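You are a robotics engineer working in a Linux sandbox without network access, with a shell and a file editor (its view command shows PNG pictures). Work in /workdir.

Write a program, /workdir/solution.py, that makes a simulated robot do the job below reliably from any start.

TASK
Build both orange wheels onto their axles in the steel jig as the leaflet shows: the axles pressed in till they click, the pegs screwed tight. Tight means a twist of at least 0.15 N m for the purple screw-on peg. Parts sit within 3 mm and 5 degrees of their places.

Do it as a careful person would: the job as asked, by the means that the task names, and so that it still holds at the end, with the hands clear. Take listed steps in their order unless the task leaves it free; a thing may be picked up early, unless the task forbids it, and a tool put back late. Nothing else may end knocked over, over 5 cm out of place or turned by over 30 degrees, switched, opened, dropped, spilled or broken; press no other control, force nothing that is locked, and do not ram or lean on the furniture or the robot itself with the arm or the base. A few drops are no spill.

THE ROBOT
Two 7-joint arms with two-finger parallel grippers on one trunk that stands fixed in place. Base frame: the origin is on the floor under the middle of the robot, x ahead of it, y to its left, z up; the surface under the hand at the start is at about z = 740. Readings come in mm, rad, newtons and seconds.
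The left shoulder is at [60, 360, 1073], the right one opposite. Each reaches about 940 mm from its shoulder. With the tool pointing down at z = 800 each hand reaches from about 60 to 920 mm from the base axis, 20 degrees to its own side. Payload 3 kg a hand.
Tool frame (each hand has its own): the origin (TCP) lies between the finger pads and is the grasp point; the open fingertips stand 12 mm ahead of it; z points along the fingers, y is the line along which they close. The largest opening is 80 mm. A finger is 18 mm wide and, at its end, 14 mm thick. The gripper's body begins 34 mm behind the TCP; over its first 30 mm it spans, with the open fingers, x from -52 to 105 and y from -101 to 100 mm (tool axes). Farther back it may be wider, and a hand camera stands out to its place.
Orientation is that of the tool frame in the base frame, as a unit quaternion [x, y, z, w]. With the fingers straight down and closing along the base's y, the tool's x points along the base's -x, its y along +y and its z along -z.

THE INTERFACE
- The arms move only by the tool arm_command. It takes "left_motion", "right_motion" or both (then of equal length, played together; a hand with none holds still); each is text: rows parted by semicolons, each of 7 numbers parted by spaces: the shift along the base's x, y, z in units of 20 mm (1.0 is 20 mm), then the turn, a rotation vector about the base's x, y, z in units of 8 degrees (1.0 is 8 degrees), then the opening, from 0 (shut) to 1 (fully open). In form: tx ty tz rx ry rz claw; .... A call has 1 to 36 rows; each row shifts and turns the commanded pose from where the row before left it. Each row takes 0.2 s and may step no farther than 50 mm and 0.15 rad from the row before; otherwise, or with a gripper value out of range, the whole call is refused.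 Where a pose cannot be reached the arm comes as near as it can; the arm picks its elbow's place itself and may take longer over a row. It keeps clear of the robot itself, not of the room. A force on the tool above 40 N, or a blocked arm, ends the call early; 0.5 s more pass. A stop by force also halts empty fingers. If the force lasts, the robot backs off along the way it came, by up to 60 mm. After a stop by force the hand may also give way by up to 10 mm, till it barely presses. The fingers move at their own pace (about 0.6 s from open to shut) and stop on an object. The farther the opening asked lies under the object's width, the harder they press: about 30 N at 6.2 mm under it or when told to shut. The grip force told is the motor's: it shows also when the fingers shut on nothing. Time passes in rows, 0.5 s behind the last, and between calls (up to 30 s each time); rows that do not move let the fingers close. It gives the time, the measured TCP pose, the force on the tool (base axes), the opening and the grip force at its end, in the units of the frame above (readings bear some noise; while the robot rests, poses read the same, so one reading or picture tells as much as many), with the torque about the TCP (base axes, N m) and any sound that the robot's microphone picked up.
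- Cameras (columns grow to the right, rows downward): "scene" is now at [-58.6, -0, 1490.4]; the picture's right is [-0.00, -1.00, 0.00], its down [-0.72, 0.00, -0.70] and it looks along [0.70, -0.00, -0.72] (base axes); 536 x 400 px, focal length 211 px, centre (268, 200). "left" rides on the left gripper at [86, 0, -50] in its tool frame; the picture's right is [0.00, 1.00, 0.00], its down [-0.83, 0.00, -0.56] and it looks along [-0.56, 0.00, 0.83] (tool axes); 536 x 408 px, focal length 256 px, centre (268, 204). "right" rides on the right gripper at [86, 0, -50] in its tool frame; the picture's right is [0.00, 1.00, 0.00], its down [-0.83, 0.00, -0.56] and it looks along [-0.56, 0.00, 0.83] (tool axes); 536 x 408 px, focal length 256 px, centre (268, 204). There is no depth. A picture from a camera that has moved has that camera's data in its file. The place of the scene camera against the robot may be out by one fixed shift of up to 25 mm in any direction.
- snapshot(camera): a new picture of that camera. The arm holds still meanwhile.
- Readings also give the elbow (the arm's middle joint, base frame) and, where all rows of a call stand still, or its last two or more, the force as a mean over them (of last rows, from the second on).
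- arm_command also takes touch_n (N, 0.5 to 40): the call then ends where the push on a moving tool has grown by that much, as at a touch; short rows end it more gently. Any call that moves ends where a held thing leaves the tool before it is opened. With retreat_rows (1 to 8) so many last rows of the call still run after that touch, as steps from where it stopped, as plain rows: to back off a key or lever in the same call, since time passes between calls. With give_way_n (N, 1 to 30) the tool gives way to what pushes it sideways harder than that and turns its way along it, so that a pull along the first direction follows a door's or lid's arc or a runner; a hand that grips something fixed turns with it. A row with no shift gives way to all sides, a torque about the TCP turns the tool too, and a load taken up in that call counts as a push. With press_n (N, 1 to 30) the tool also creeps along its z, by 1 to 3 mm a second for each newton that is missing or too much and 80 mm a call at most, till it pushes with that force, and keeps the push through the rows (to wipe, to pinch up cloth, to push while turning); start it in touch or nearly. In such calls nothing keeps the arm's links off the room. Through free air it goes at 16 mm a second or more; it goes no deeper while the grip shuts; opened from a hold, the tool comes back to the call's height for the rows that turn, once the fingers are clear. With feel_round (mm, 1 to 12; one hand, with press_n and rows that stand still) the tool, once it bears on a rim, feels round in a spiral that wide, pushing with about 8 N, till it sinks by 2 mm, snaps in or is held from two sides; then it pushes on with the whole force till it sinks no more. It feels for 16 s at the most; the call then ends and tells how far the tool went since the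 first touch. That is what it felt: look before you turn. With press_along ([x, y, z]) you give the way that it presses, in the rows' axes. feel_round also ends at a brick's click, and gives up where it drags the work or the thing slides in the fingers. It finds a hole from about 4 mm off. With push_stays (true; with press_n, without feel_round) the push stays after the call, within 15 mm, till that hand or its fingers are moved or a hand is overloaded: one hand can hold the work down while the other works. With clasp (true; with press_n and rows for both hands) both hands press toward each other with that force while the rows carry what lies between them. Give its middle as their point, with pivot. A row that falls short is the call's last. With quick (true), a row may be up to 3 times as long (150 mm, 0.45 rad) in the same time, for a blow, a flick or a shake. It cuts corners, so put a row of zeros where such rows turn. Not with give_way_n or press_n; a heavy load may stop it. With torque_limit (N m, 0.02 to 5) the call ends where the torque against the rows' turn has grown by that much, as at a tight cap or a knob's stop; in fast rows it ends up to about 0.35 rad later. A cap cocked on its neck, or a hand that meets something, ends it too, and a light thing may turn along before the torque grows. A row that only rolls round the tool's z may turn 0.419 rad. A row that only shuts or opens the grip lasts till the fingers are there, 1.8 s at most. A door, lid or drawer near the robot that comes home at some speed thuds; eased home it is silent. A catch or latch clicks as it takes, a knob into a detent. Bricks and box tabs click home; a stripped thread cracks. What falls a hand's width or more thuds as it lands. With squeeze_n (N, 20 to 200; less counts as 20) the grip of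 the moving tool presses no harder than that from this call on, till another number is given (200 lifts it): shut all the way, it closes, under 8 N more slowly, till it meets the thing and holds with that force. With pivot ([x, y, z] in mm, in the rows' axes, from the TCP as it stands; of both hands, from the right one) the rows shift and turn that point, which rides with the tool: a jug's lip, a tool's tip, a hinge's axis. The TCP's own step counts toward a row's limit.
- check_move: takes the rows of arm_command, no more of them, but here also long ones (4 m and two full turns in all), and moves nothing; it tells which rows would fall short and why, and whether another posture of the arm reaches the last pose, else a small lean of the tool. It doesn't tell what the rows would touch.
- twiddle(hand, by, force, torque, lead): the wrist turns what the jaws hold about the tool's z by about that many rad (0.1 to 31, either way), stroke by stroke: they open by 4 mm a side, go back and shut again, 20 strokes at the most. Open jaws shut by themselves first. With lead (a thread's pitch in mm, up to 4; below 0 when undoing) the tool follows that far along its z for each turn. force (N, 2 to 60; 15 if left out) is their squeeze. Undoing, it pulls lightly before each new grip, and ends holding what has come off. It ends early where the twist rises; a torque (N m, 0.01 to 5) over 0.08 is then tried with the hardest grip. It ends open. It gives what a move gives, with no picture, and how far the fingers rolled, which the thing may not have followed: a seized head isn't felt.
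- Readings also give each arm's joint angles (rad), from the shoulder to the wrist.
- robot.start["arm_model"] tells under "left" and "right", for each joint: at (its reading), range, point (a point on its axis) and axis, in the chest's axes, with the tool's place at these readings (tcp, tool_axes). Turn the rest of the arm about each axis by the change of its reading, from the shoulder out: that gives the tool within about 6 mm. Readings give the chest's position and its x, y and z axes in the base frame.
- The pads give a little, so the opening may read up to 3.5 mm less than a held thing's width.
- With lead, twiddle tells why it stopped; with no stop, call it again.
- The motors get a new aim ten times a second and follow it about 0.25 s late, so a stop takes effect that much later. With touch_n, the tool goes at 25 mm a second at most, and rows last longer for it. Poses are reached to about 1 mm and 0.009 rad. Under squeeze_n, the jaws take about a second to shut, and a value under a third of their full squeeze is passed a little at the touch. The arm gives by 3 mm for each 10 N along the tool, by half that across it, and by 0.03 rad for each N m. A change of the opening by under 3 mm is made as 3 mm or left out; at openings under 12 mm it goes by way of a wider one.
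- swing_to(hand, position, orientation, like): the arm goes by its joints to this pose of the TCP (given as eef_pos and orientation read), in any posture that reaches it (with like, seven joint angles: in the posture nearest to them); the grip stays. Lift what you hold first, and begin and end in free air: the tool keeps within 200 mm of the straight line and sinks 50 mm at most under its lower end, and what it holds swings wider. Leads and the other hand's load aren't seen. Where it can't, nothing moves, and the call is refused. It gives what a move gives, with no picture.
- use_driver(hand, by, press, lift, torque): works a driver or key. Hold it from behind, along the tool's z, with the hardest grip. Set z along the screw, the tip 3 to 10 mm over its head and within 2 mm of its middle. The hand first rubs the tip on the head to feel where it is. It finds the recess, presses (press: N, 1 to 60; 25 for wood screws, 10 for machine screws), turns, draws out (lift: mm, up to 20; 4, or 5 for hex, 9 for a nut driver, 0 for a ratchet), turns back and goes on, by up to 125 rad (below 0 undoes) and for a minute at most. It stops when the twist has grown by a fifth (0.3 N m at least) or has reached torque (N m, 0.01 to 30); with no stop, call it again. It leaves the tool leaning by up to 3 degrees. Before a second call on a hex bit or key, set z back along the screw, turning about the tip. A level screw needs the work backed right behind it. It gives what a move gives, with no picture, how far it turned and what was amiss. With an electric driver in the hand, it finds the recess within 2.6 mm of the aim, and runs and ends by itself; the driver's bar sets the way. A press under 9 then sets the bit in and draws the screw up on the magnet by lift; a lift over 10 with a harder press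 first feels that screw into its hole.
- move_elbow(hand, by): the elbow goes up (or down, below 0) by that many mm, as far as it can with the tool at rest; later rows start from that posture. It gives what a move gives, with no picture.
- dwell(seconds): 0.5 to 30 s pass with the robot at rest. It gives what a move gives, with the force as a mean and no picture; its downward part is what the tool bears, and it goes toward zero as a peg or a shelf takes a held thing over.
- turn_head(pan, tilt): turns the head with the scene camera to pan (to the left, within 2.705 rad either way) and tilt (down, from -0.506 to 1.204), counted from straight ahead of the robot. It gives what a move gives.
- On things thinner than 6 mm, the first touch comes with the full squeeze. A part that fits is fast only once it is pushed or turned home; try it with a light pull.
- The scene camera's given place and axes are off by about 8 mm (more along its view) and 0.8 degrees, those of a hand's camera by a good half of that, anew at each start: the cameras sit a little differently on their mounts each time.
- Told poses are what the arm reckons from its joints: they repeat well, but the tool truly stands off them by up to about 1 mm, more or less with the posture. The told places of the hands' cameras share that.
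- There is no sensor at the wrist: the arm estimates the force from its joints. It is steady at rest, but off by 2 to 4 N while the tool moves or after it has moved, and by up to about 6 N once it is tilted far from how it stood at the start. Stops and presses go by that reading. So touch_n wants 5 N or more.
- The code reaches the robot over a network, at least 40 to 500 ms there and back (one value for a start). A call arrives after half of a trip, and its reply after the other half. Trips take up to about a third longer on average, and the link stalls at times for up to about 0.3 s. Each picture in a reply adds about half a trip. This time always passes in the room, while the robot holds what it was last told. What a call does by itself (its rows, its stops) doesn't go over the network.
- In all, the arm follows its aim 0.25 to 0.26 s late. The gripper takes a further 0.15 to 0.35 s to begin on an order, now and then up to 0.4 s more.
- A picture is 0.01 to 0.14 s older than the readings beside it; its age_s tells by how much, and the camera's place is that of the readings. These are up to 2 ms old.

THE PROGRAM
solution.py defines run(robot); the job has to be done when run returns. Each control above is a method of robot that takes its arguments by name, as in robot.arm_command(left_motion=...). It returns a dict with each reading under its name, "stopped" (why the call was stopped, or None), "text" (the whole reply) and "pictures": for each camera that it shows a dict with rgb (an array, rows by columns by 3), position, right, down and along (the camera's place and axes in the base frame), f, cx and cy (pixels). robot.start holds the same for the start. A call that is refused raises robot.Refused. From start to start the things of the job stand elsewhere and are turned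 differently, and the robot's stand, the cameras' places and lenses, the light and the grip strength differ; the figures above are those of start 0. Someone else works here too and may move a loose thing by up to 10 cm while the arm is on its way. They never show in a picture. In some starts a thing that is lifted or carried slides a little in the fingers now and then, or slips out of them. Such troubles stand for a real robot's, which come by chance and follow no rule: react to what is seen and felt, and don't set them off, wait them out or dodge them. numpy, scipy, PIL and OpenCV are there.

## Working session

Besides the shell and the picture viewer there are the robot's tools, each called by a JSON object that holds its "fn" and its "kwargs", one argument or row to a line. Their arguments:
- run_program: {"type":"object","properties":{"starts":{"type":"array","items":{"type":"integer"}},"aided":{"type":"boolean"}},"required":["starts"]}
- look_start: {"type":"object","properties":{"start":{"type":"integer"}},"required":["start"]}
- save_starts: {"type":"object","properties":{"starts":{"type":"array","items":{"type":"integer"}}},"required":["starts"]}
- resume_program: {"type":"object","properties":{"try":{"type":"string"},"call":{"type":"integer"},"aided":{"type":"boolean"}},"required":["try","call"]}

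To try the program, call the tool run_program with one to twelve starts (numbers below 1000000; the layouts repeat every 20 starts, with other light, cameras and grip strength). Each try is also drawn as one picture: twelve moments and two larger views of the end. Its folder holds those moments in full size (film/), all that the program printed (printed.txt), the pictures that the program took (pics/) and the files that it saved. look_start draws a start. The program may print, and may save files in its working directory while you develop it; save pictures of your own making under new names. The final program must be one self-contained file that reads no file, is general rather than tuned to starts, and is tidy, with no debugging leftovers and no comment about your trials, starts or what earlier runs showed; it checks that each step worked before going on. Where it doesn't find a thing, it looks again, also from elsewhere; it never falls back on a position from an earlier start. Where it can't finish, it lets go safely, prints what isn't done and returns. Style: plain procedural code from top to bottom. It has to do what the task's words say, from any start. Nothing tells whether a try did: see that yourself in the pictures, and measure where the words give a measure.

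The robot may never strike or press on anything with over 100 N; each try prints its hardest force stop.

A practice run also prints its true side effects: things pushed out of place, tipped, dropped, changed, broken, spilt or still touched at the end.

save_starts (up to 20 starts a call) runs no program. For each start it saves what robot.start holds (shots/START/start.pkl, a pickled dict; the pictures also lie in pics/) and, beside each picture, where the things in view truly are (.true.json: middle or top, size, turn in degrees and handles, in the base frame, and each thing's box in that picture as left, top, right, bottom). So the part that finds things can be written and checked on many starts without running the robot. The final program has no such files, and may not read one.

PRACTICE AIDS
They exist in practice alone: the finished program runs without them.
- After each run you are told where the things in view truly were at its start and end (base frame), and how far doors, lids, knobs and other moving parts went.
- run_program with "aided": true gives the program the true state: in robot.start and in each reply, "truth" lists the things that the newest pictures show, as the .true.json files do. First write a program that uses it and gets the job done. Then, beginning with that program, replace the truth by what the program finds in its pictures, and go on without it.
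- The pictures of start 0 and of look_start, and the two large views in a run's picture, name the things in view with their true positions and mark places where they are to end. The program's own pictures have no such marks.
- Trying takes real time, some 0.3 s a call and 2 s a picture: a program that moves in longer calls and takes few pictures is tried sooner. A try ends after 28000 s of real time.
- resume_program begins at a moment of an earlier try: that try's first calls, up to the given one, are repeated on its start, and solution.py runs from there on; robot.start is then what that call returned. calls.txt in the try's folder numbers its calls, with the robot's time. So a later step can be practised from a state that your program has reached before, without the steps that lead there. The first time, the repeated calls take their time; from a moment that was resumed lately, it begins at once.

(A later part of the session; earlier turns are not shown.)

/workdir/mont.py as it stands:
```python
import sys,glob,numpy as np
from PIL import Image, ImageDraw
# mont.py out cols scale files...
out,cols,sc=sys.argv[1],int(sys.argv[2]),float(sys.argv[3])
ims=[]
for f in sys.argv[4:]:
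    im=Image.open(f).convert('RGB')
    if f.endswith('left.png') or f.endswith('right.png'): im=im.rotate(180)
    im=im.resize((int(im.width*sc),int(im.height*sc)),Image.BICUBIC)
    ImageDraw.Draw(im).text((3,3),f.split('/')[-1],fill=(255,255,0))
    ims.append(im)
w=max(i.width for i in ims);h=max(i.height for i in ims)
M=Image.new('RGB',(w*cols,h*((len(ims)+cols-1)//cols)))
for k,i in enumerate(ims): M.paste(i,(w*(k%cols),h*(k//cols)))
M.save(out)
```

```bash
cd /workdir; D=$(ls -d runs/* | tail -1); cat $D/printed.txt; F=($(ls $D/pics/*right.png)); python3 mont.py pics/a.png 3 1.1 ${F[@]:1}
```

```text
right to [860 -70 975] at [859.1, -69.5, 976.3] [0.0, 0.991, 0.002, 0.131] F [2.5, 1.9, -1.1] gap 80.0 0.1 t 2.8 None []
right to [835 -70 915] at [835.8, -70.8, 914.5] [0.001, 0.991, 0.001, 0.13] F [1.5, 0.5, -1.9] gap 80.0 0.2 t 4.2 None []
right to [ 701 -124  860] at [700.0, -123.3, 858.8] [-0.001, 1.0, -0.003, 0.003] F [3.2, 0.8, -1.6] gap 80.0 0.1 t 5.7 None []
right by (0, 0, 0) at [700.7, -123.1, 859.1] [-0.001, 1.0, -0.002, 0.001] F [3.1, 0.6, -2.0] gap 80.0 0.1 t 6.5 None |  [('left_mean force', [2.77, 1.38, -1.93]), ('right_mean force', [3.09, 0.67, -1.82])]
right by (0, 0, 0) at [700.7, -123.1, 859.0] [-0.001, 1.0, -0.002, 0.001] F [3.2, 0.7, -1.8] gap 80.0 0.1 t 7.2 None |  [('left_mean force', [2.78, 1.39, -1.9]), ('right_mean force', [3.11, 0.68, -1.92])]
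right by (0.2, 0, 0) at [700.7, -123.1, 859.1] [-0.001, 1.0, -0.002, 0.001] F [3.1, 0.6, -2.0] gap 80.0 0.0 t 8.0 None |  []
right by (0.2, 0, 0) at [701.6, -123.1, 859.2] [0.0, 1.0, -0.002, 0.0] F [0.9, 0.7, -0.9] gap 80.0 0.0 t 8.8 None |  []
right by (0.2, 0, 0) at [701.6, -123.1, 859.2] [-0.001, 1.0, -0.002, 0.001] F [0.9, 0.7, -0.9] gap 80.0 0.0 t 9.6 None |  []
right by (0.2, 0, 0) at [701.6, -123.1, 859.2] [-0.001, 1.0, -0.002, 0.001] F [0.9, 0.6, -1.0] gap 80.0 0.1 t 10.4 None |  []
right by (0, 0.3, 0) at [701.6, -123.1, 859.2] [0.0, 1.0, -0.002, 0.001] F [1.0, 0.7, -0.8] gap 80.0 0.1 t 11.1 None |  []
right by (0, 0.3, 0) at [701.6, -123.1, 859.2] [-0.001, 1.0, -0.002, 0.001] F [0.9, 0.7, -0.8] gap 80.0 0.2 t 11.9 None |  []
right by (0, 0.3, 0) at [701.8, -122.1, 859.3] [-0.001, 1.0, -0.002, 0.001] F [1.4, 0.5, -1.0] gap 80.0 0.1 t 12.7 None |  []
right by (-1, -1, 0) at [700.8, -123.7, 859.5] [0.0, 1.0, -0.002, 0.001] F [1.8, 0.9, -0.8] gap 80.0 0.0 t 13.5 None |  []
right by (0, 0, 0) at [700.7, -123.6, 859.4] [0.0, 1.0, -0.002, 0.001] F [1.8, 0.9, -0.9] gap 80.0 0.0 t 14.2 None |  [('left_mean force', [2.73, 1.36, -1.87]), ('right_mean force', [1.8, 0.88, -0.8])]
right to [ 701 -124  830] at [701.0, -123.6, 830.1] [-0.001, 1.0, -0.003, 0.001] F [0.4, -1.0, 0.5] gap 40.1 0.1 t 15.5 None []
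right to [ 701 -124  802] at [700.9, -124.4, 801.7] [-0.001, 1.0, 0.001, -0.002] F [1.7, -0.5, -0.2] gap 40.1 0.1 t 16.8 None []
right to [ 701 -124  802] at [700.8, -124.4, 801.8] [-0.001, 1.0, 0.001, -0.002] F [1.6, -0.7, 0.1] gap 40.1 0.0 t 18.0 None []
right by (0, 0, 0) at [700.8, -124.3, 801.8] [-0.001, 1.0, 0.001, -0.002] F [1.7, -0.5, 0.0] gap 7.0 29.7 t 19.3 None |  [('left_mean force', [2.66, 0.48, -1.87]), ('right_mean force', [1.64, -0.65, -0.04])]
right by (0, 0, 50) at [700.9, -123.8, 852.7] [0.0, 1.0, 0.001, -0.002] F [0.6, -0.1, -2.4] gap 7.0 30.2 t 20.6 None |  []
right to [566  98 850] at [566.6, 97.7, 849.3] [0.001, 1.0, -0.001, 0.003] F [1.2, -1.4, 0.0] gap 7.0 29.5 t 22.7 None []
right to [566  98 838] at [565.6, 98.3, 838.9] [0.001, 1.0, 0.001, -0.002] F [0.9, 0.5, -0.9] gap 7.0 30.0 t 23.6 None []
```

View /workdir/pics/a.png

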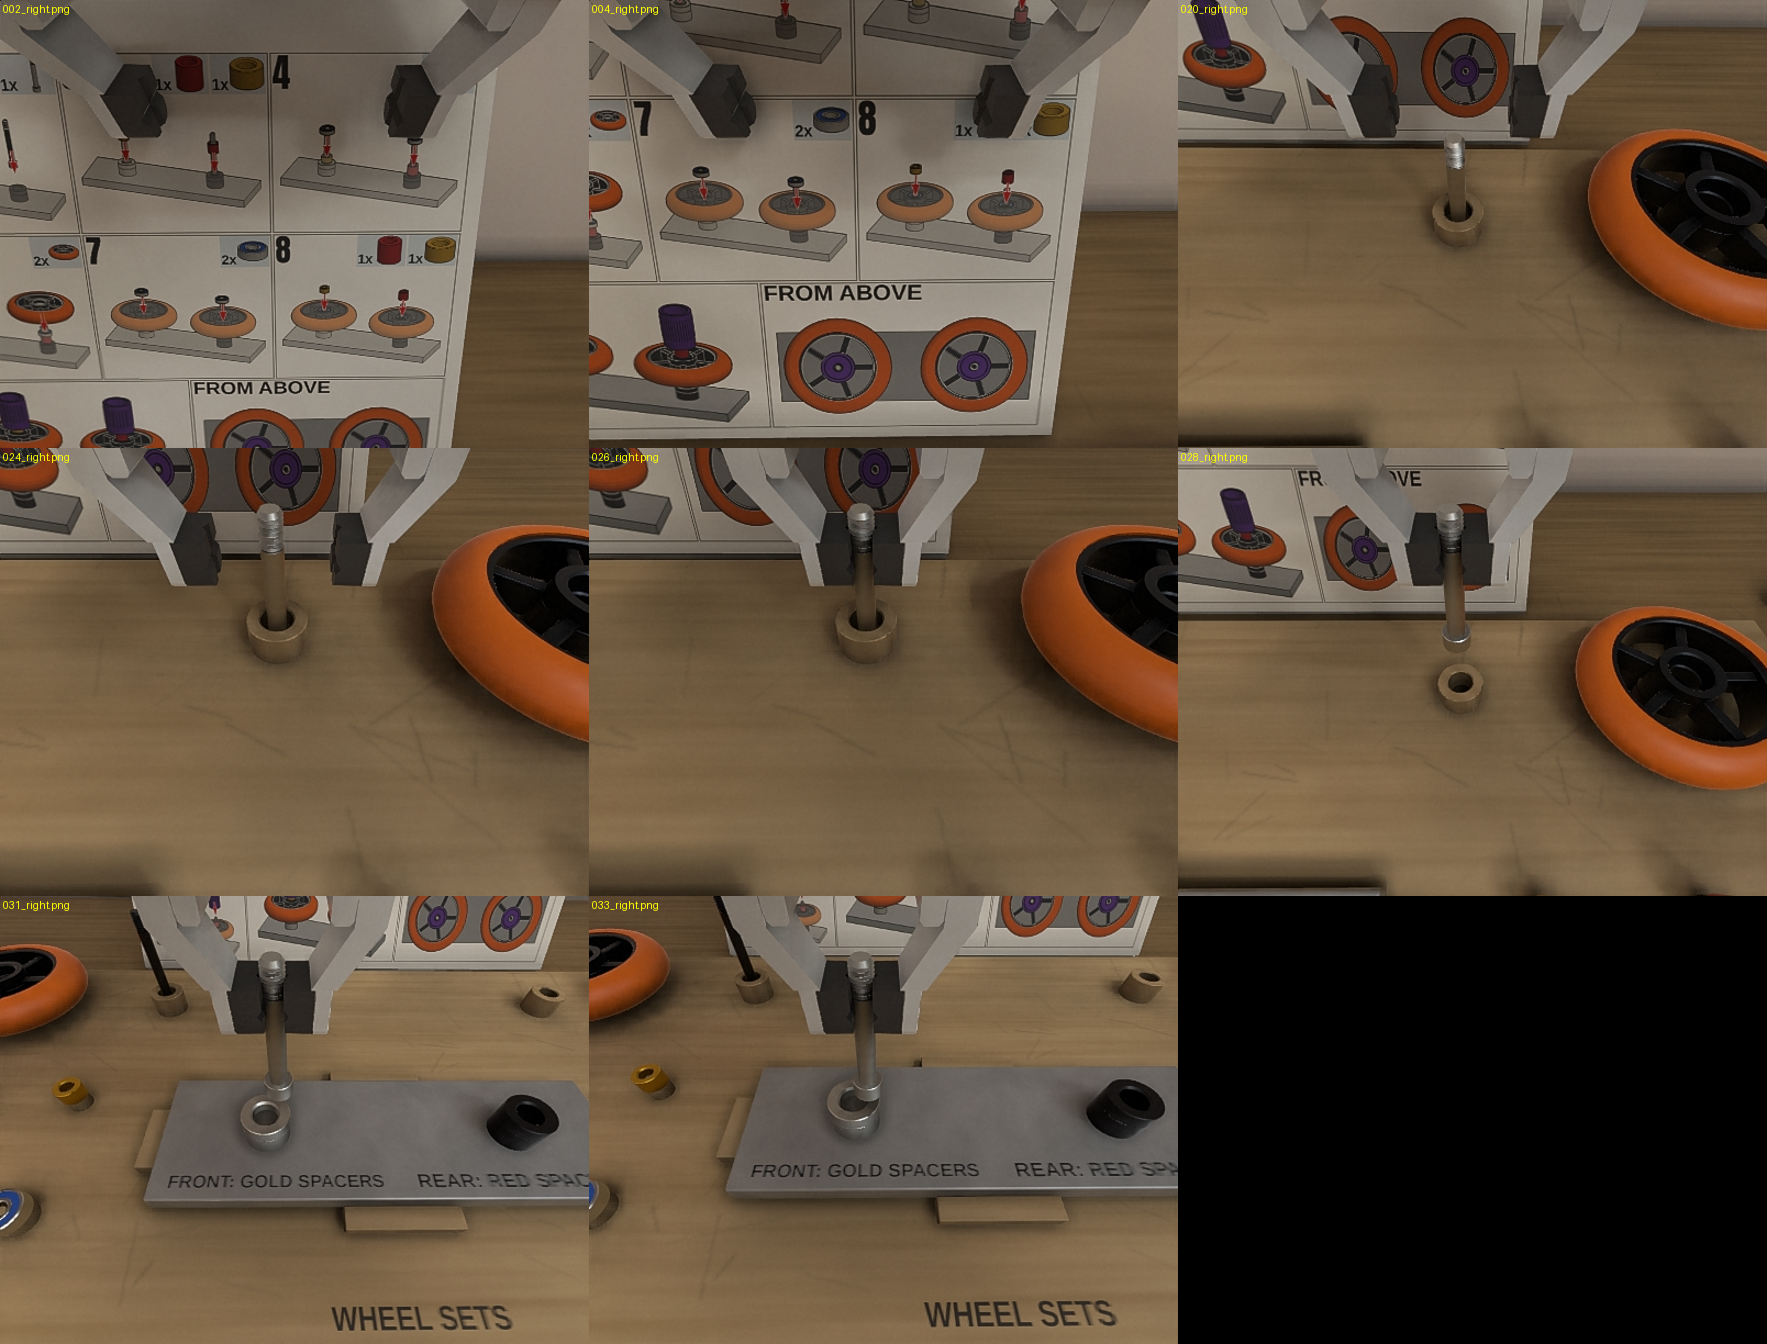

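```bash
cd /workdir; cat > base.py <<'E'
import numpy as np, pickle, time
from scipy.spatial.transform import Rotation as Rot
DOWN = Rot.from_quat([0,1,0,0])
S = {}
def ori(yaw=0, pitch=0):
    return Rot.from_euler('z',yaw,degrees=True)*Rot.from_euler('y',-pitch,degrees=True)*DOWN
def pos(h): return np.array(S['r'][h+'_eef_pos'],float)
def rot(h): return Rot.from_quat(S['r'][h+'_orientation'])
def sync(h): S[h]=(pos(h),rot(h))
def init(robot):
    S['robot']=robot; S['r']=robot.start; sync('left'); sync('right'); S['n']=0; S['t']=time.time()
def txt(rows): return '; '.join(' '.join('%.5f'%v for v in r) for r in rows)
def show(h,r,tag=''):
    S['r']=r
    ex=[(k,v) for k,v in r.items() if k not in S['robot'].start and 'joints allow' not in k and 'mean' not in k and k!='truth']
    print(h[0],tag,np.round(S[h][0],1),'e',np.round(pos(h)-S[h][0],1),np.round((rot(h)*S[h][1].inv()).as_rotvec()*1000),'F',r[h+'_wrist_force'],'g',r[h+'_finger_gap'],r[h+'_grasp_force'],'t',r['time_s'],'%.0f'%(time.time()-S['t']),r['stopped'] or '',r['text'].split('time_s')[0].strip(),ex or '')
    return r
def move(h,p,R=None,gap=80,step=40,hold=0,**kw):
    R=S[h][1] if R is None else R
    d=np.array(p,float)-S[h][0]; w=(R*S[h][1].inv()).as_rotvec()
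    n=int(max(1,np.ceil(np.linalg.norm(d)/step),np.ceil(np.linalg.norm(w)/0.14)))
    rows=[list(d/n/20)+list(np.degrees(w)/n/8)+[gap/80]]*n+[[0]*6+[gap/80]]*hold
    r=S['robot'].arm_command(**{h+'_motion':txt(rows)},**kw)
    S[h]=(np.array(p,float),R)
    show(h,r,kw or '')
    if r['stopped'] or 'press_n' in kw: sync(h)
    return r
def by(h,d,gap,**kw): return move(h,S[h][0]+d,None,gap,**kw)
def snap(h,tag=''):
    r=S['robot'].snapshot(camera=h); S['n']+=1
    pickle.dump(dict(pic=r['pictures'][h],hand=h,tag=tag,read={k:v for k,v in S['r'].items() if k!='pictures'},snap={k:v for k,v in r.items() if k!='pictures'}),open('s%03d_%s.pkl'%(S['n'],tag),'wb'))
    print('  snap',S['n'],tag,[(t['name'].split()[-1],t['centre'],t['foot_top_z'],t['tilt']) for t in r.get('truth',[]) if 'tilt' in t and abs(t['centre'][0]-566)<20 and abs(t['centre'][1]-36)<100 and 'jig' not in t['name']])
    return r
E
cat base.py > solution.py; cat >> solution.py <<'E'
def pick(h,x,y,z,gap,tag,R=ori(),up=870):
    move(h,(x,y,up),R,gap)
    move(h,(x,y,z+25),R,gap); snap(h,tag+'_above')
    move(h,(x,y,z),R,gap,step=10)
    by(h,(0,0,0),0); snap(h,tag+'_grip')
    move(h,(x,y,up),R,0,step=25)
def run(robot):
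    init(robot)
    h='right'
    pick(h,701,-124,800,30,'axle')
    move(h,(566,106,870),None,0)
    move(h,(566,106,834),None,0,step=15); snap(h,'axle_over')
    by(h,(0,0,-20),0,step=2,touch_n=6); snap(h,'axle_touch')
    by(h,(0,0,0),0,hold=10,press_n=26); r=snap(h,'axle_pressed'); print(r.keys())
    by(h,(0,0,0),30)
    move(h,(566,106,870),ori(),30); snap(h,'axle_done')
    pick(h,596,-159,772,35,'gold')
    move(h,(566,106,870),None,0)
    move(h,(566,106,852),None,0,step=10); snap(h,'gold_over')
    by(h,(0,0,-60),0,step=3,touch_n=6); snap(h,'gold_touch')
    by(h,(0,0,2),30)
    move(h,(566,106,870),ori(),30); snap(h,'gold_done')
    pick(h,521,-159,772,40,'bear')
    move(h,(566,106,870),None,0)
    move(h,(566,106,852),None,0,step=10); snap(h,'bear_over')
    by(h,(0,0,-60),0,step=3,touch_n=6); snap(h,'bear_touch')
E
```

```text
(no output)
```

{"fn": "run_program", "kwargs": {
  "starts": [0],
  "aided": true
}}

```text
start 0: the program ran to its end; ended at 46 s after 44 calls; force stops 0; side effects: rear bearing is still touched; picture: runs/005_start0/film.png
truly, at the start (base frame, mm): short gold spacer middle [596.0, 231.0, 764.0], turned -90.0 degrees; blue wheel bearing middle [521.0, 231.0, 763.0], turned -90.0 degrees; short gold spacer middle [596.0, -159.0, 764.0], turned -90.0 degrees; blue wheel bearing middle [521.0, 301.0, 763.0], turned -90.0 degrees; silver core tube middle [521.0, 371.0, 765.0], turned -90.0 degrees; orange scooter wheel middle [696.0, 316.0, 774.0], turned -90.0 degrees; long red spacer middle [596.0, 301.0, 767.0], turned -90.0 degrees; blue wheel bearing middle [521.0, -159.0, 763.0], turned -90.0 degrees; long red spacer middle [596.0, -229.0, 767.0], turned -90.0 degrees; blue wheel bearing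 middle [521.0, -229.0, 763.0], turned -90.0 degrees; silver core tube middle [521.0, -299.0, 765.0], turned -90.0 degrees; orange scooter wheel middle [696.0, -244.0, 774.0], turned -90.0 degrees; silver short axle middle [701.0, -124.0, 782.0], turned -90.0 degrees; purple screw-on peg middle [683.0, 411.0, 775.0], turned 31.0 degrees; black long axle middle [701.0, 196.0, 788.0], turned -90.0 degrees; purple screw-on peg middle [579.0, -314.0, 775.0], turned 171.0 degrees
truly, at the end (base frame, mm): short gold spacer middle [596.0, 231.0, 764.0], turned -90.0 degrees; blue wheel bearing middle [521.0, 231.0, 763.0], turned -90.0 degrees; short gold spacer middle [566.0, 106.0, 788.0], turned -92.0 degrees; blue wheel bearing middle [521.0, 301.0, 763.0], turned -90.0 degrees; silver core tube middle [521.0, 371.0, 765.0], turned -90.0 degrees; orange scooter wheel middle [696.0, 316.0, 774.0], turned -90.0 degrees; long red spacer middle [596.0, 301.0, 767.0], turned -90.0 degrees; blue wheel bearing middle [566.0, 106.0, 796.0], turned -90.0 degrees; orange scooter wheel middle [696.0, -244.0, 774.0], turned -90.0 degrees; silver short axle middle [566.0, 106.0, 805.0], turned -90.0 degrees; purple screw-on peg middle [683.0, 411.0, 775.0], turned 31.0 degrees; black long axle middle [701.0, 196.0, 788.0], turned -90.0 degrees; purple screw-on peg middle [579.0, -314.0, 775.0], turned 171.0 degrees; steel wheel jig middle [566.0, 36.0, 767.0], turned -90.0 degrees; wheel board middle [616.0, 36.0, 754.0], turned -90.0 degrees; wheel leaflet middle [878.0, 36.0, 873.0], turned -90.0 degrees
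.0], 2), ('axle', [566.0, 106.0, 805.0], [775.0, 836.0], 0)]
r {'touch_n': 6} [566. 106. 792.] e [-0.5  0.  38.5] [-2.  6. -2.] F [5.8, 1.3, -2.2] g 15.0 29.6 t 29.7 53 stopped in row 5 (right hand): the force on the tool changed by as much as was asked; the commanded pose now lies on the row's line, as far along as the tool got  [('stopped in row 5 (right hand)', "the force on the tool changed by as much as was asked; the commanded pose now lies on the row's line, as far along as the tool got")]
  snap 10 gold_touch [('spacer', [566.0, 106.0, 831.0], [826.0, 835.0], 2), ('axle', [566.0, 106.0, 805.0], [775.0, 836.0], 0)]
r  [565.5 106.  832.5] e [-1.6 -0.1 -0.1] [0. 0. 0.] F [0.4, -1.6, -0.9] g 30.0 0.1 t 31.1 58   
r  [566. 106. 870.] e [-1.4 -0.4 -0.5] [-2.  6. -2.] F [2.7, -1.7, -0.1] g 30.0 0.0 t 31.9 60   
  snap 11 gold_done [('spacer', [566.0, 106.0, 788.0], [783.0, 792.0], 0), ('axle', [566.0, 106.0, 805.0], [775.0, 836.0], 0)]
r  [ 521. -159.  870.] e [-1.1 -1.4  0.6] [2. 6. 0.] F [3.1, 0.6, 0.4] g 40.1 0.2 t 34.0 65   
r  [ 521. -159.  797.] e [-1.7 -0.2  0.1] [-2.  8. -2.] F [1.8, -0.4, -1.2] g 40.1 0.0 t 34.9 67   
  snap 12 bear_above []
r  [ 521. -159.  772.] e [-1.2 -1.  -0.3] [-2.  8. -2.] F [-0.8, -1.5, -0.4] g 40.1 0.1 t 36.2 71   
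r  [ 521. -159.  772.] e [-1.2 -0.8  0. ] [-2.  6. -2.] F [0.0, -1.2, -1.0] g 21.1 30.1 t 37.4 73   
  snap 13 bear_grip []
r  [ 521. -159.  870.] e [-1.7 -0.9 -0.2] [-2.  8. -2.] F [2.4, -0.4, -3.0] g 21.1 30.0 t 38.9 79   
r  [566. 106. 870.] e [-1.4 -0.2  0.5] [-4.  6. -2.] F [1.1, 0.3, -0.3] g 21.1 30.1 t 40.9 83   
r  [566. 106. 852.] e [-1.7 -0.1 -0.5] [-2.  6. -2.] F [3.0, -1.2, 1.0] g 21.1 29.5 t 41.9 87   
  snap 14 bear_over [('spacer', [566.0, 106.0, 788.0], [783.0, 792.0], 0), ('bearing', [566.0, 106.0, 843.0], [840.0, 847.0], 0), ('axle', [566.0, 106.0, 805.0], [775.0, 836.0], 0)]
r {'touch_n': 6} [566. 106. 792.] e [-1.3  0.  12. ] [-2.  6. -2.] F [2.1, -0.6, -0.6] g 21.1 29.7 t 46.3 110 stopped in row 18 (right hand): the force on the tool changed by as much as was asked; the commanded pose now lies on the row's line, as far along as the tool got  [('stopped in row 18 (right hand)', "the force on the tool changed by as much as was asked; the commanded pose now lies on the row's line, as far along as the tool got")]
  snap 15 bear_touch [('spacer', [566.0, 106.0, 788.0], [783.0, 792.0], 0), ('bearing', [566.0, 106.0, 796.0], [792.0, 799.0], 0), ('axle', [566.0, 106.0, 805.0], [775.0, 836.0], 0)]
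```

```bash
cd /workdir; D=$(ls -d runs/* | tail -1); ls $D; cat $D/printed.txt
```

```text
calls.txt
film
film.png
pics
printed.txt
s001_axle_above.pkl
s002_axle_grip.pkl
s003_axle_over.pkl
s004_axle_touch.pkl
s005_axle_pressed.pkl
s006_axle_done.pkl
s007_gold_above.pkl
s008_gold_grip.pkl
s009_gold_over.pkl
s010_gold_touch.pkl
s011_gold_done.pkl
s012_bear_above.pkl
s013_bear_grip.pkl
s014_bear_over.pkl
s015_bear_touch.pkl
solution.py
r  [ 701. -124.  870.] e [-0.1  0.   0. ] [0. 2. 0.] F [1.7, -0.3, -1.2] g 30.4 0.1 t 1.9 1   
r  [ 701. -124.  825.] e [ 0.   0.2 -0.3] [ 2. -2.  0.] F [1.2, 0.8, -0.3] g 30.4 0.0 t 2.9 2   
  snap 1 axle_above []
r  [ 701. -124.  800.] e [ 0.2 -0.1  0.2] [ 2. -4.  0.] F [0.3, 0.1, -0.9] g 30.4 0.1 t 4.2 4   
r  [ 701. -124.  800.] e [ 0.2 -0.1  0. ] [ 2. -2.  0.] F [0.5, -0.2, -1.0] g 7.0 29.8 t 5.4 5   
  snap 2 axle_grip []
r  [ 701. -124.  870.] e [ 0.   0.1 -0.5] [ 0. -2.  0.] F [1.5, 1.2, -2.0] g 7.0 30.5 t 6.7 8   
r  [566. 106. 870.] e [0.4 0.3 0. ] [ 2. -2.  0.] F [0.3, 1.2, -2.1] g 7.0 30.1 t 8.8 10   
r  [566. 106. 834.] e [0.2 0.6 0.4] [ 2. -4.  0.] F [1.8, -0.7, -0.6] g 7.0 29.9 t 10.0 11   
  snap 3 axle_over [('axle', [566.0, 107.0, 817.0], [786.0, 847.0], 0)]
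r {'touch_n': 6} [566. 106. 814.] e [ 0.2  0.5 10.4] [ 0. -2.  0.] F [0.3, 0.0, -1.2] g 7.0 30.2 t 12.0 15 stopped in row 7 (right hand): the force on the tool changed by as much as was asked; the commanded pose now lies on the row's line, as far along as the tool got  [('stopped in row 7 (right hand)', "the force on the tool changed by as much as was asked; the commanded pose now lies on the row's line, as far along as the tool got")]
  snap 4 axle_touch [('axle', [566.0, 106.0, 807.0], [776.0, 837.0], 0)]
r {'press_n': 26} [566.2 106.5 824.4] e [ 2.   0.2 -6. ] [ 4. -8.  0.] F [-3.7, -8.0, 25.3] g 7.0 30.3 t 14.9 23   [('heard', 'snap')]
  snap 5 axle_pressed [('axle', [567.0, 107.0, 805.0], [775.0, 836.0], 2)]
dict_keys(['stopped', 'text', 'taken', 'truth', 'pictures'])
r  [568.2 106.7 818.4] e [-1.1 -0.3  0. ] [ 0. -4. -0.] F [1.2, 1.1, -0.8] g 30.0 0.1 t 17.1 28   
r  [566. 106. 870.] e [ -1.8  -1.2 -14.9] [-4. 12.  0.] F [1.8, -0.5, -2.7] g 30.0 0.0 t 18.0 29   
  snap 6 axle_done [('axle', [566.0, 106.0, 805.0], [775.0, 836.0], 0)]
r  [ 596. -159.  870.] e [ -1.7  -0.6 -14.2] [ 0. 10.  2.] F [2.3, 0.3, -1.1] g 35.0 0.1 t 20.1 32   
r  [ 596. -159.  797.] e [ -1.9  -1.1 -14.8] [-4. 12.  0.] F [0.5, -0.3, -0.3] g 35.0 0.2 t 21.1 33   
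  snap 7 gold_above []
r  [ 596. -159.  772.] e [-1.7 -0.8 -7.4] [0. 6. 2.] F [-4.6, -4.4, 15.3] g 34.6 0.0 t 22.4 36   
r  [ 596. -159.  772.] e [ 0.   0.3 -7.7] [0. 0. 0.] F [-0.4, 0.6, 14.1] g 15.0 29.7 t 23.6 40   
  snap 8 gold_grip []
r  [ 596. -159.  870.] e [ -2.6  -0.9 -14.9] [0. 8. 0.] F [3.3, -1.7, -0.7] g 15.0 29.7 t 25.1 45   
r  [566. 106. 870.] e [ -2.   -0.9 -14.6] [-4.  8. -2.] F [1.2, -0.8, -2.6] g 15.0 30.4 t 27.1 47   
r  [566. 106. 852.] e [ -1.5  -0.1 -13. ] [-2.  6. -2.] F [2.0, -0.8, 2.0] g 15.0 30.0 t 28.1 49   
  snap 9 gold_over [('spacer', [565.0, 106.0, 839.0], [835.0, 844.0], 2), ('axle', [566.0, 106.0, 805.0], [775.0, 836.0], 0)]
r {'touch_n': 6} [566. 106. 792.] e [-0.5  0.  38.5] [-2.  6. -2.] F [5.8, 1.3, -2.2] g 15.0 29.6 t 29.7 53 stopped in row 5 (right hand): the force on the tool changed by as much as was asked; the commanded pose now lies on the row's line, as far along as the tool got  [('stopped in row 5 (right hand)', "the force on the tool changed by as much as was asked; the commanded pose now lies on the row's line, as far along as the tool got")]
  snap 10 gold_touch [('spacer', [566.0, 106.0, 831.0], [826.0, 835.0], 2), ('axle', [566.0, 106.0, 805.0], [775.0, 836.0], 0)]
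r  [565.5 106.  832.5] e [-1.6 -0.1 -0.1] [0. 0. 0.] F [0.4, -1.6, -0.9] g 30.0 0.1 t 31.1 58   
r  [566. 106. 870.] e [-1.4 -0.4 -0.5] [-2.  6. -2.] F [2.7, -1.7, -0.1] g 30.0 0.0 t 31.9 60   
  snap 11 gold_done [('spacer', [566.0, 106.0, 788.0], [783.0, 792.0], 0), ('axle', [566.0, 106.0, 805.0], [775.0, 836.0], 0)]
r  [ 521. -159.  870.] e [-1.1 -1.4  0.6] [2. 6. 0.] F [3.1, 0.6, 0.4] g 40.1 0.2 t 34.0 65   
r  [ 521. -159.  797.] e [-1.7 -0.2  0.1] [-2.  8. -2.] F [1.8, -0.4, -1.2] g 40.1 0.0 t 34.9 67   
  snap 12 bear_above []
r  [ 521. -159.  772.] e [-1.2 -1.  -0.3] [-2.  8. -2.] F [-0.8, -1.5, -0.4] g 40.1 0.1 t 36.2 71   
r  [ 521. -159.  772.] e [-1.2 -0.8  0. ] [-2.  6. -2.] F [0.0, -1.2, -1.0] g 21.1 30.1 t 37.4 73   
  snap 13 bear_grip []
r  [ 521. -159.  870.] e [-1.7 -0.9 -0.2] [-2.  8. -2.] F [2.4, -0.4, -3.0] g 21.1 30.0 t 38.9 79   
r  [566. 106. 870.] e [-1.4 -0.2  0.5] [-4.  6. -2.] F [1.1, 0.3, -0.3] g 21.1 30.1 t 40.9 83   
r  [566. 106. 852.] e [-1.7 -0.1 -0.5] [-2.  6. -2.] F [3.0, -1.2, 1.0] g 21.1 29.5 t 41.9 87   
  snap 14 bear_over [('spacer', [566.0, 106.0, 788.0], [783.0, 792.0], 0), ('bearing', [566.0, 106.0, 843.0], [840.0, 847.0], 0), ('axle', [566.0, 106.0, 805.0], [775.0, 836.0], 0)]
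r {'touch_n': 6} [566. 106. 792.] e [-1.3  0.  12. ] [-2.  6. -2.] F [2.1, -0.6, -0.6] g 21.1 29.7 t 46.3 110 stopped in row 18 (right hand): the force on the tool changed by as much as was asked; the commanded pose now lies on the row's line, as far along as the tool got  [('stopped in row 18 (right hand)', "the force on the tool changed by as much as was asked; the commanded pose now lies on the row's line, as far along as the tool got")]
  snap 15 bear_touch [('spacer', [566.0, 106.0, 788.0], [783.0, 792.0], 0), ('bearing', [566.0, 106.0, 796.0], [792.0, 799.0], 0), ('axle', [566.0, 106.0, 805.0], [775.0, 836.0], 0)]
```

```bash
cd /workdir; cat > crop.py <<'E'
import sys,pickle,numpy as np
from PIL import Image, ImageDraw
# crop.py out cols scale x0 y0 x1 y1 files   (box in the 180-turned picture)
out,cols,sc=sys.argv[1],int(sys.argv[2]),float(sys.argv[3]); box=[int(v) for v in sys.argv[4:8]]
ims=[]
for f in sys.argv[8:]:
    im=Image.fromarray(pickle.load(open(f,'rb'))['pic']['rgb']) if f.endswith('pkl') else Image.open(f).convert('RGB')
    if 'scene' not in f and 'film' not in f: im=im.rotate(180)
    im=im.crop(box)
    im=im.resize((int(im.width*sc),int(im.height*sc)),Image.BICUBIC)
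    ImageDraw.Draw(im).text((3,3),f.split('/')[-1],fill=(255,255,0))
    ims.append(im)
w=max(i.width for i in ims);h=max(i.height for i in ims)
M=Image.new('RGB',(w*cols,h*((len(ims)+cols-1)//cols)))
for k,i in enumerate(ims): M.paste(i,(w*(k%cols),h*(k//cols)))
M.save(out)
E
D=runs/005_start0; python3 crop.py pics/a.png 4 3 190 40 320 230 $D/s003* $D/s005* $D/s006* $D/s009* $D/s011* $D/s012* $D/s013* $D/s014*
```

```text
(no output)
```

View /workdir/pics/a.png

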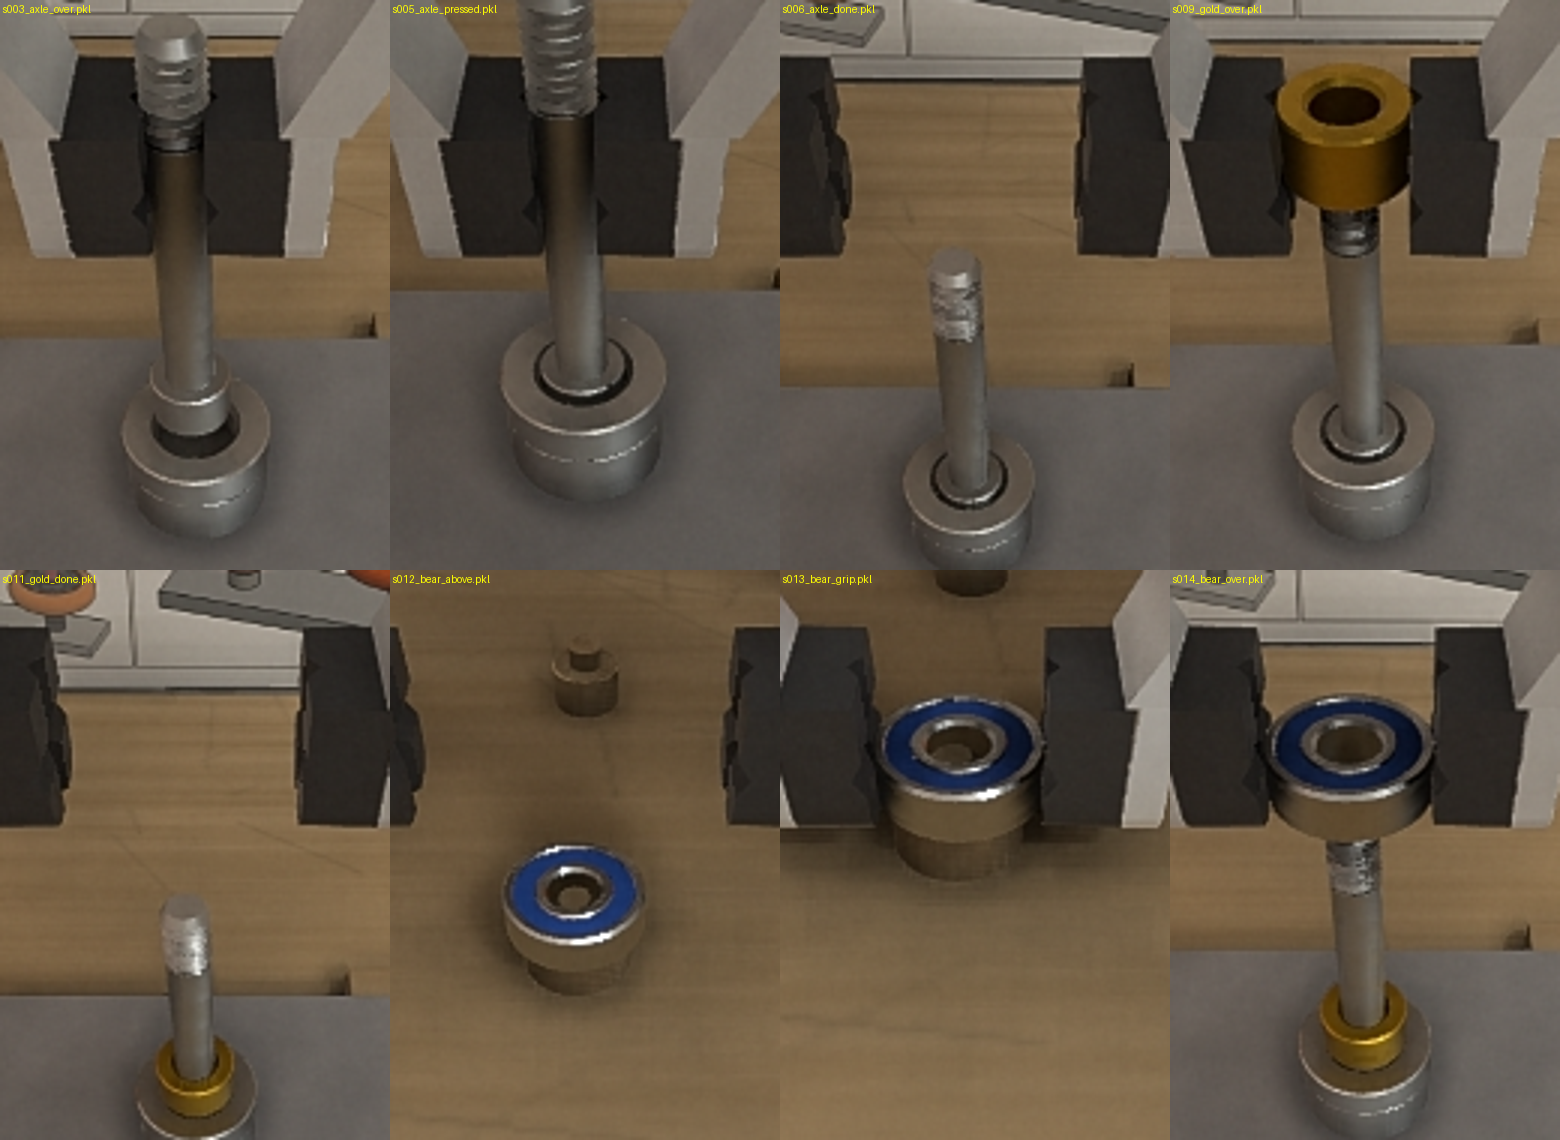

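```bash
cd /workdir; python3 - <<'E'
import pickle,glob,numpy as np
from scipy.spatial.transform import Rotation as Rot
np.set_printoptions(suppress=True,precision=4,linewidth=200)
for f in sorted(glob.glob('runs/005*/s*.pkl'))[::2]:
    d=pickle.load(open(f,'rb')); h=d['hand']; p=d['pic']; R=Rot.from_quat(d['read'][h+'_orientation'])
    print(f[-18:], R.inv().apply(p['position']-d['read'][h+'_eef_pos']).round(2), R.inv().apply(p['along']),R.inv().apply(p['right']))
for s in range(6):
  d=pickle.load(open(f'shots/{s}/start.pkl','rb'))
  for h in('left','right'):
    p=d['pictures'][h];R=Rot.from_quat(d[h+'_orientation'])
    print(s,h,R.inv().apply(p['position']-d[h+'_eef_pos']).round(2), R.inv().apply(p['along']),R.inv().apply(p['right']))
E
python3 - <<'E'
s=open('/workdir/base.py').read()
s=s.replace("""    if r['stopped'] or 'press_n' in kw: sync(h)
""","""    if r['stopped'] or 'press_n' in kw: S[h][0][2]=pos(h)[2]
""").replace("""r['stopped'] or '',r['text'].split('time_s')[0].strip(),ex or '')""","""(r['stopped'] or '')[:70],ex or '')""").replace("and k!='truth']","and k!='truth' and 'stopped' not in k]")
s+='''
def syncz(h): S[h][0][2]=pos(h)[2]
def pick(h,x,y,z,gap,tag,R=ori(),up=880):
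    move(h,(x,y,up),R,gap)
    move(h,(x,y,z+30),R,gap); snap(h,tag+'_above')
    move(h,(x,y,z),R,gap,step=5,touch_n=6)
    by(h,(0,0,0),0); snap(h,tag+'_grip')
    move(h,(x,y,up),R,0,step=25)
'''
open('/workdir/base.py','w').write(s)
E
cat base.py > solution.py; cat >> solution.py <<'E'
def run(robot):
    init(robot)
    h='right'; A=np.array([566,106,0.]); Z=np.array([0,0,1.])
    by(h,(0,0,0),35)
    move(h,A+Z*870,ori(),35); snap(h,'bear_done')
    pick(h,521,-299,771,30,'tube')
    move(h,A+Z*880,None,0)
    move(h,A+Z*852,None,0,step=10); snap(h,'tube_over')
    move(h,A+Z*812,None,0,step=5,touch_n=6)
    by(h,(0,0,0),30)
    move(h,A+Z*870,ori(),30); snap(h,'tube_done')
    o=np.array([0,45,0])
    pick(h,696,-244+45,780,24,'wheel',up=890)
    move(h,A+o+Z*890,None,0); snap(h,'wheel_high')
    move(h,A+o+Z*860,None,0,step=10); snap(h,'wheel_over')
    move(h,A+o+Z*805,None,0,step=4,touch_n=6); snap(h,'wheel_touch')
    by(h,(0,0,0),24);  snap(h,'wheel_open')
    move(h,A+o+Z*880,None,24,step=20)
    move(h,A+Z*880,None,40); snap(h,'wheel_done')
    pick(h,521,-229,774.5,40,'bear2')
    move(h,A+Z*880,None,0)
    move(h,A+Z*855,None,0,step=10); snap(h,'bear2_over')
    move(h,A+Z*820,None,0,step=5,touch_n=6); snap(h,'bear2_touch')
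    by(h,(0,0,1),0)
    by(h,(0,0,0),35)
    move(h,A+Z*880,None,35); snap(h,'bear2_done')
    move(h,(566,-260,900),None,60)
    h='left'
    pick(h,596,231,772.5,35,'gold2')
    move(h,A+Z*880,None,0)
    move(h,A+Z*855,None,0,step=10); snap(h,'gold2_over')
    move(h,A+Z*820,None,0,step=5,touch_n=6)
    by(h,(0,0,1),0)
    by(h,(0,0,0),35)
    move(h,A+Z*880,None,35); snap(h,'gold2_done')
    pick(h,683,411,788,50,'peg',ori(-60),up=920)
    move(h,A+Z*920,ori(),0)
    move(h,A+Z*880,None,0,step=10); snap(h,'peg_over')
    move(h,A+Z*855,None,0,step=2,touch_n=6); snap(h,'peg_touch')
    for k in range(3):
        r=robot.twiddle(hand=h,by=20,force=20,torque=0.25,lead=1.25); show(h,r); print(r['text']); snap(h,'peg_tw')
E
```

```text
001_axle_above.pkl [ 86.6    1.1  -49.67] [-0.5621 -0.0001  0.827 ] [0.0002 1.     0.0003]
s003_axle_over.pkl [ 86.9    0.9  -49.65] [-0.5611  0.0002  0.8279] [0.0006 1.     0.0001]
5_axle_pressed.pkl [ 86.71   1.3  -49.86] [-0.5625  0.0006  0.8269] [ 0.0008  1.     -0.0002]
007_gold_above.pkl [ 86.8    1.   -49.67] [-0.5612  0.0007  0.8277] [ 0.0009  1.     -0.0004]
s009_gold_over.pkl [ 87.     0.83 -49.98] [-0.5623  0.0022  0.8269] [ 0.0012  1.     -0.0017]
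s011_gold_done.pkl [ 86.91   0.93 -50.38] [-0.5613  0.0012  0.8276] [ 0.0008  1.     -0.0009]
s013_bear_grip.pkl [ 87.1    1.03 -49.88] [-0.561   0.0009  0.8278] [ 0.001   1.     -0.0004]
015_bear_touch.pkl [ 86.7    0.83 -50.08] [-0.5609  0.001   0.828 ] [ 0.001   1.     -0.0004]
0 left [ 85.6   -0.33 -51.6 ] [-0.5617  0.0001  0.8273] [-0.0006  1.     -0.0005]
0 right [ 86.7   1.2 -49.9] [-0.5622  0.0012  0.827 ] [ 0.0009  1.     -0.0009]
1 left [ 86.3    0.97 -51.5 ] [-0.5617 -0.0004  0.8273] [-0.0008  1.     -0.0001]
1 right [ 86.4   -1.13 -50.2 ] [-0.5613 -0.0004  0.8276] [-0.0008  1.     -0.0001]
2 left [ 85.2   0.1 -51.9] [-0.5615 -0.0002  0.8274] [0.0015 1.     0.0012]
2 right [ 87.5   0.3 -49.7] [-0.5615 -0.0005  0.8275] [0.0006 1.     0.0011]
3 left [ 87.2   0.8 -52. ] [-0.5632 -0.0004  0.8264] [-0.0011  1.     -0.0002]
3 right [ 85.6   -1.03 -49.5 ] [-0.5634 -0.0006  0.8263] [-0.0019  1.     -0.0005]
4 left [ 86.7   0.4 -51.2] [-0.561  -0.0017  0.8278] [-0.0012  1.      0.0013]
4 right [ 85.7  -0.8 -49.6] [-0.5611 -0.0009  0.8278] [0.0001 1.     0.0011]
5 left [ 85.8  -1.1 -51.6] [-0.5625  0.0012  0.8269] [ 0.0008  1.     -0.0008]
5 right [ 86.1   1.2 -49.7] [-0.5617  0.0014  0.8274] [ 0.0017  1.     -0.0005]
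```

{"fn": "resume_program", "kwargs": {
  "try": "005_start0",
  "call": 43,
  "aided": true
}}

```text
start 0: the program ran to its end; ended at 294 s after 85 calls; force stops 0; side effects: none; picture: runs/006_start0/film.png
truly, at the start (base frame, mm): short gold spacer middle [596.0, 231.0, 764.0], turned -90.0 degrees; blue wheel bearing middle [521.0, 231.0, 763.0], turned -90.0 degrees; short gold spacer middle [596.0, -159.0, 764.0], turned -90.0 degrees; blue wheel bearing middle [521.0, 301.0, 763.0], turned -90.0 degrees; silver core tube middle [521.0, 371.0, 765.0], turned -90.0 degrees; orange scooter wheel middle [696.0, 316.0, 774.0], turned -90.0 degrees; long red spacer middle [596.0, 301.0, 767.0], turned -90.0 degrees; blue wheel bearing middle [521.0, -159.0, 763.0], turned -90.0 degrees; long red spacer middle [596.0, -229.0, 767.0], turned -90.0 degrees; blue wheel bearing middle [521.0, -229.0, 763.0], turned -90.0 degrees; silver core tube middle [521.0, -299.0, 765.0], turned -90.0 degrees; orange scooter wheel middle [696.0, -244.0, 774.0], turned -90.0 degrees; silver short axle middle [701.0, -124.0, 782.0], turned -90.0 degrees; purple screw-on peg middle [683.0, 411.0, 775.0], turned 31.0 degrees; black long axle middle [701.0, 196.0, 788.0], turned -90.0 degrees; purple screw-on peg middle [579.0, -314.0, 775.0], turned 171.0 degrees
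truly, at the end (base frame, mm): blue wheel bearing middle [521.0, 231.0, 763.0], turned -90.0 degrees; short gold spacer middle [566.0, 106.0, 788.0], turned -92.0 degrees; orange scooter wheel middle [696.0, 316.0, 774.0], turned -90.0 degrees; blue wheel bearing middle [566.0, 106.0, 795.0], turned -90.0 degrees; long red spacer middle [596.0, -229.0, 767.0], turned -90.0 degrees; blue wheel bearing middle [566.0, 106.0, 813.0], turned -90.0 degrees; silver core tube middle [566.0, 106.0, 804.0], turned -90.0 degrees; orange scooter wheel middle [695.0, -243.0, 774.0], turned -91.0 degrees; purple screw-on peg middle [566.0, 106.0, 848.0], turned 66.0 degrees; purple screw-on peg middle [579.0, -314.0, 775.0], turned 171.0 degrees; steel wheel jig middle [566.0, 36.0, 767.0], turned -90.0 degrees; wheel board middle [616.0, 36.0, 754.0], turned -90.0 degrees; teal t-shirt middle [726.0, -488.0, 775.0], its own corners (two of the hem, then the upper outer ends) [[731.0, -407.0, 742.0], [749.0, -483.0, 741.0], [628.0, -504.0, 741.0], [799.0, -427.0, 743.0]], the middle of its top edge [674.0, -580.0, 742.0], 17% lying open; wheel leaflet middle [878.0, 36.0, 873.0], turned -90.0 degrees
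.592, 0.902, 2.128, -0.702, 0.749, -3.562]
left_elbow: [286.1, 392.0, 1307.1]
right_eef_pos: [564.9, -260.6, 900.0]
right_orientation: [-0.002, 1.0, 0.0, 0.001]
right_wrist_force: [3.2, 0.7, -0.6]
right_mean force: [3.21, 0.76, -0.59]
right_ft_torque: [-0.07, 0.15, 0.02]
right_finger_gap: 59.9
right_grasp_force: 0.0
right_joint angles: [0.15, 0.171, 0.044, 2.347, -0.012, 0.621, 0.197]
right_elbow: [193.0, -336.0, 1370.1]
chest position: [0.2, -0.1, 1073.1]
chest axes: [[1.0, 0.0, 0.0], [0.0, 1.0, 0.0], [0.0, 0.0, 1.0]]
head pan, tilt: [0.0, 0.799]
fingers rolled: 15.882
strokes: 6
  snap 27 peg_tw [('spacer', [566.0, 106.0, 821.0], [816.0, 825.0], 0), ('spacer', [566.0, 106.0, 788.0], [783.0, 792.0], 0), ('bearing', [566.0, 106.0, 796.0], [792.0, 799.0], 0), ('bearing', [566.0, 106.0, 813.0], [809.0, 816.0], 0), ('tube', [566.0, 106.0, 804.0], [799.0, 809.0], 0), ('axle', [566.0, 106.0, 805.0], [775.0, 836.0], 0), ('peg', [566.0, 106.0, 848.0], [825.0, 871.0], 0)]
l  [566.  106.  867.8] e [-1.1  0.2 -6.1] [    8.     3. -2755.] F [1.9, -0.1, 0.6] g 53.2 0.1 t 294.2 829 the twist at the wrist rose to the torque asked for [('fingers rolled', 2.251), ('strokes', 3)]
time_s: 294.2
left_eef_pos: [564.9, 106.2, 861.7]
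left_orientation: [0.981, 0.192, 0.003, -0.001]
left_wrist_force: [1.9, -0.1, 0.6]
left_mean force: [1.71, -0.08, 0.64]
left_ft_torque: [0.17, 0.41, -0.11]
left_finger_gap: 53.2
left_grasp_force: 0.1
left_joint angles: [-0.145, 0.45, 0.604, 2.155, -0.431, 0.648, -1.995]
left_elbow: [263.1, 342.0, 1328.1]
right_eef_pos: [564.9, -260.6, 900.0]
right_orientation: [-0.002, 1.0, 0.0, 0.001]
right_wrist_force: [0.6, 0.0, -1.9]
right_mean force: [0.6, -0.02, -1.92]
right_ft_torque: [-0.13, -0.11, 0.04]
right_finger_gap: 59.9
right_grasp_force: 0.0
right_joint angles: [0.15, 0.171, 0.044, 2.347, -0.012, 0.621, 0.197]
right_elbow: [193.0, -336.0, 1370.1]
chest position: [0.2, -0.1, 1073.1]
chest axes: [[1.0, 0.0, 0.0], [0.0, 1.0, 0.0], [0.0, 0.0, 1.0]]
head pan, tilt: [0.0, 0.799]
fingers rolled: 2.251
strokes: 3
stopped: the twist at the wrist rose to the torque asked for
  snap 28 peg_tw [('spacer', [566.0, 106.0, 820.0], [816.0, 825.0], 0), ('spacer', [566.0, 106.0, 788.0], [783.0, 792.0], 0), ('bearing', [566.0, 106.0, 795.0], [792.0, 799.0], 0), ('bearing', [566.0, 106.0, 813.0], [809.0, 816.0], 0), ('tube', [566.0, 106.0, 804.0], [799.0, 809.0], 0), ('axle', [566.0, 106.0, 805.0], [775.0, 836.0], 0), ('peg', [566.0, 106.0, 848.0], [825.0, 871.0], 0)]
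```

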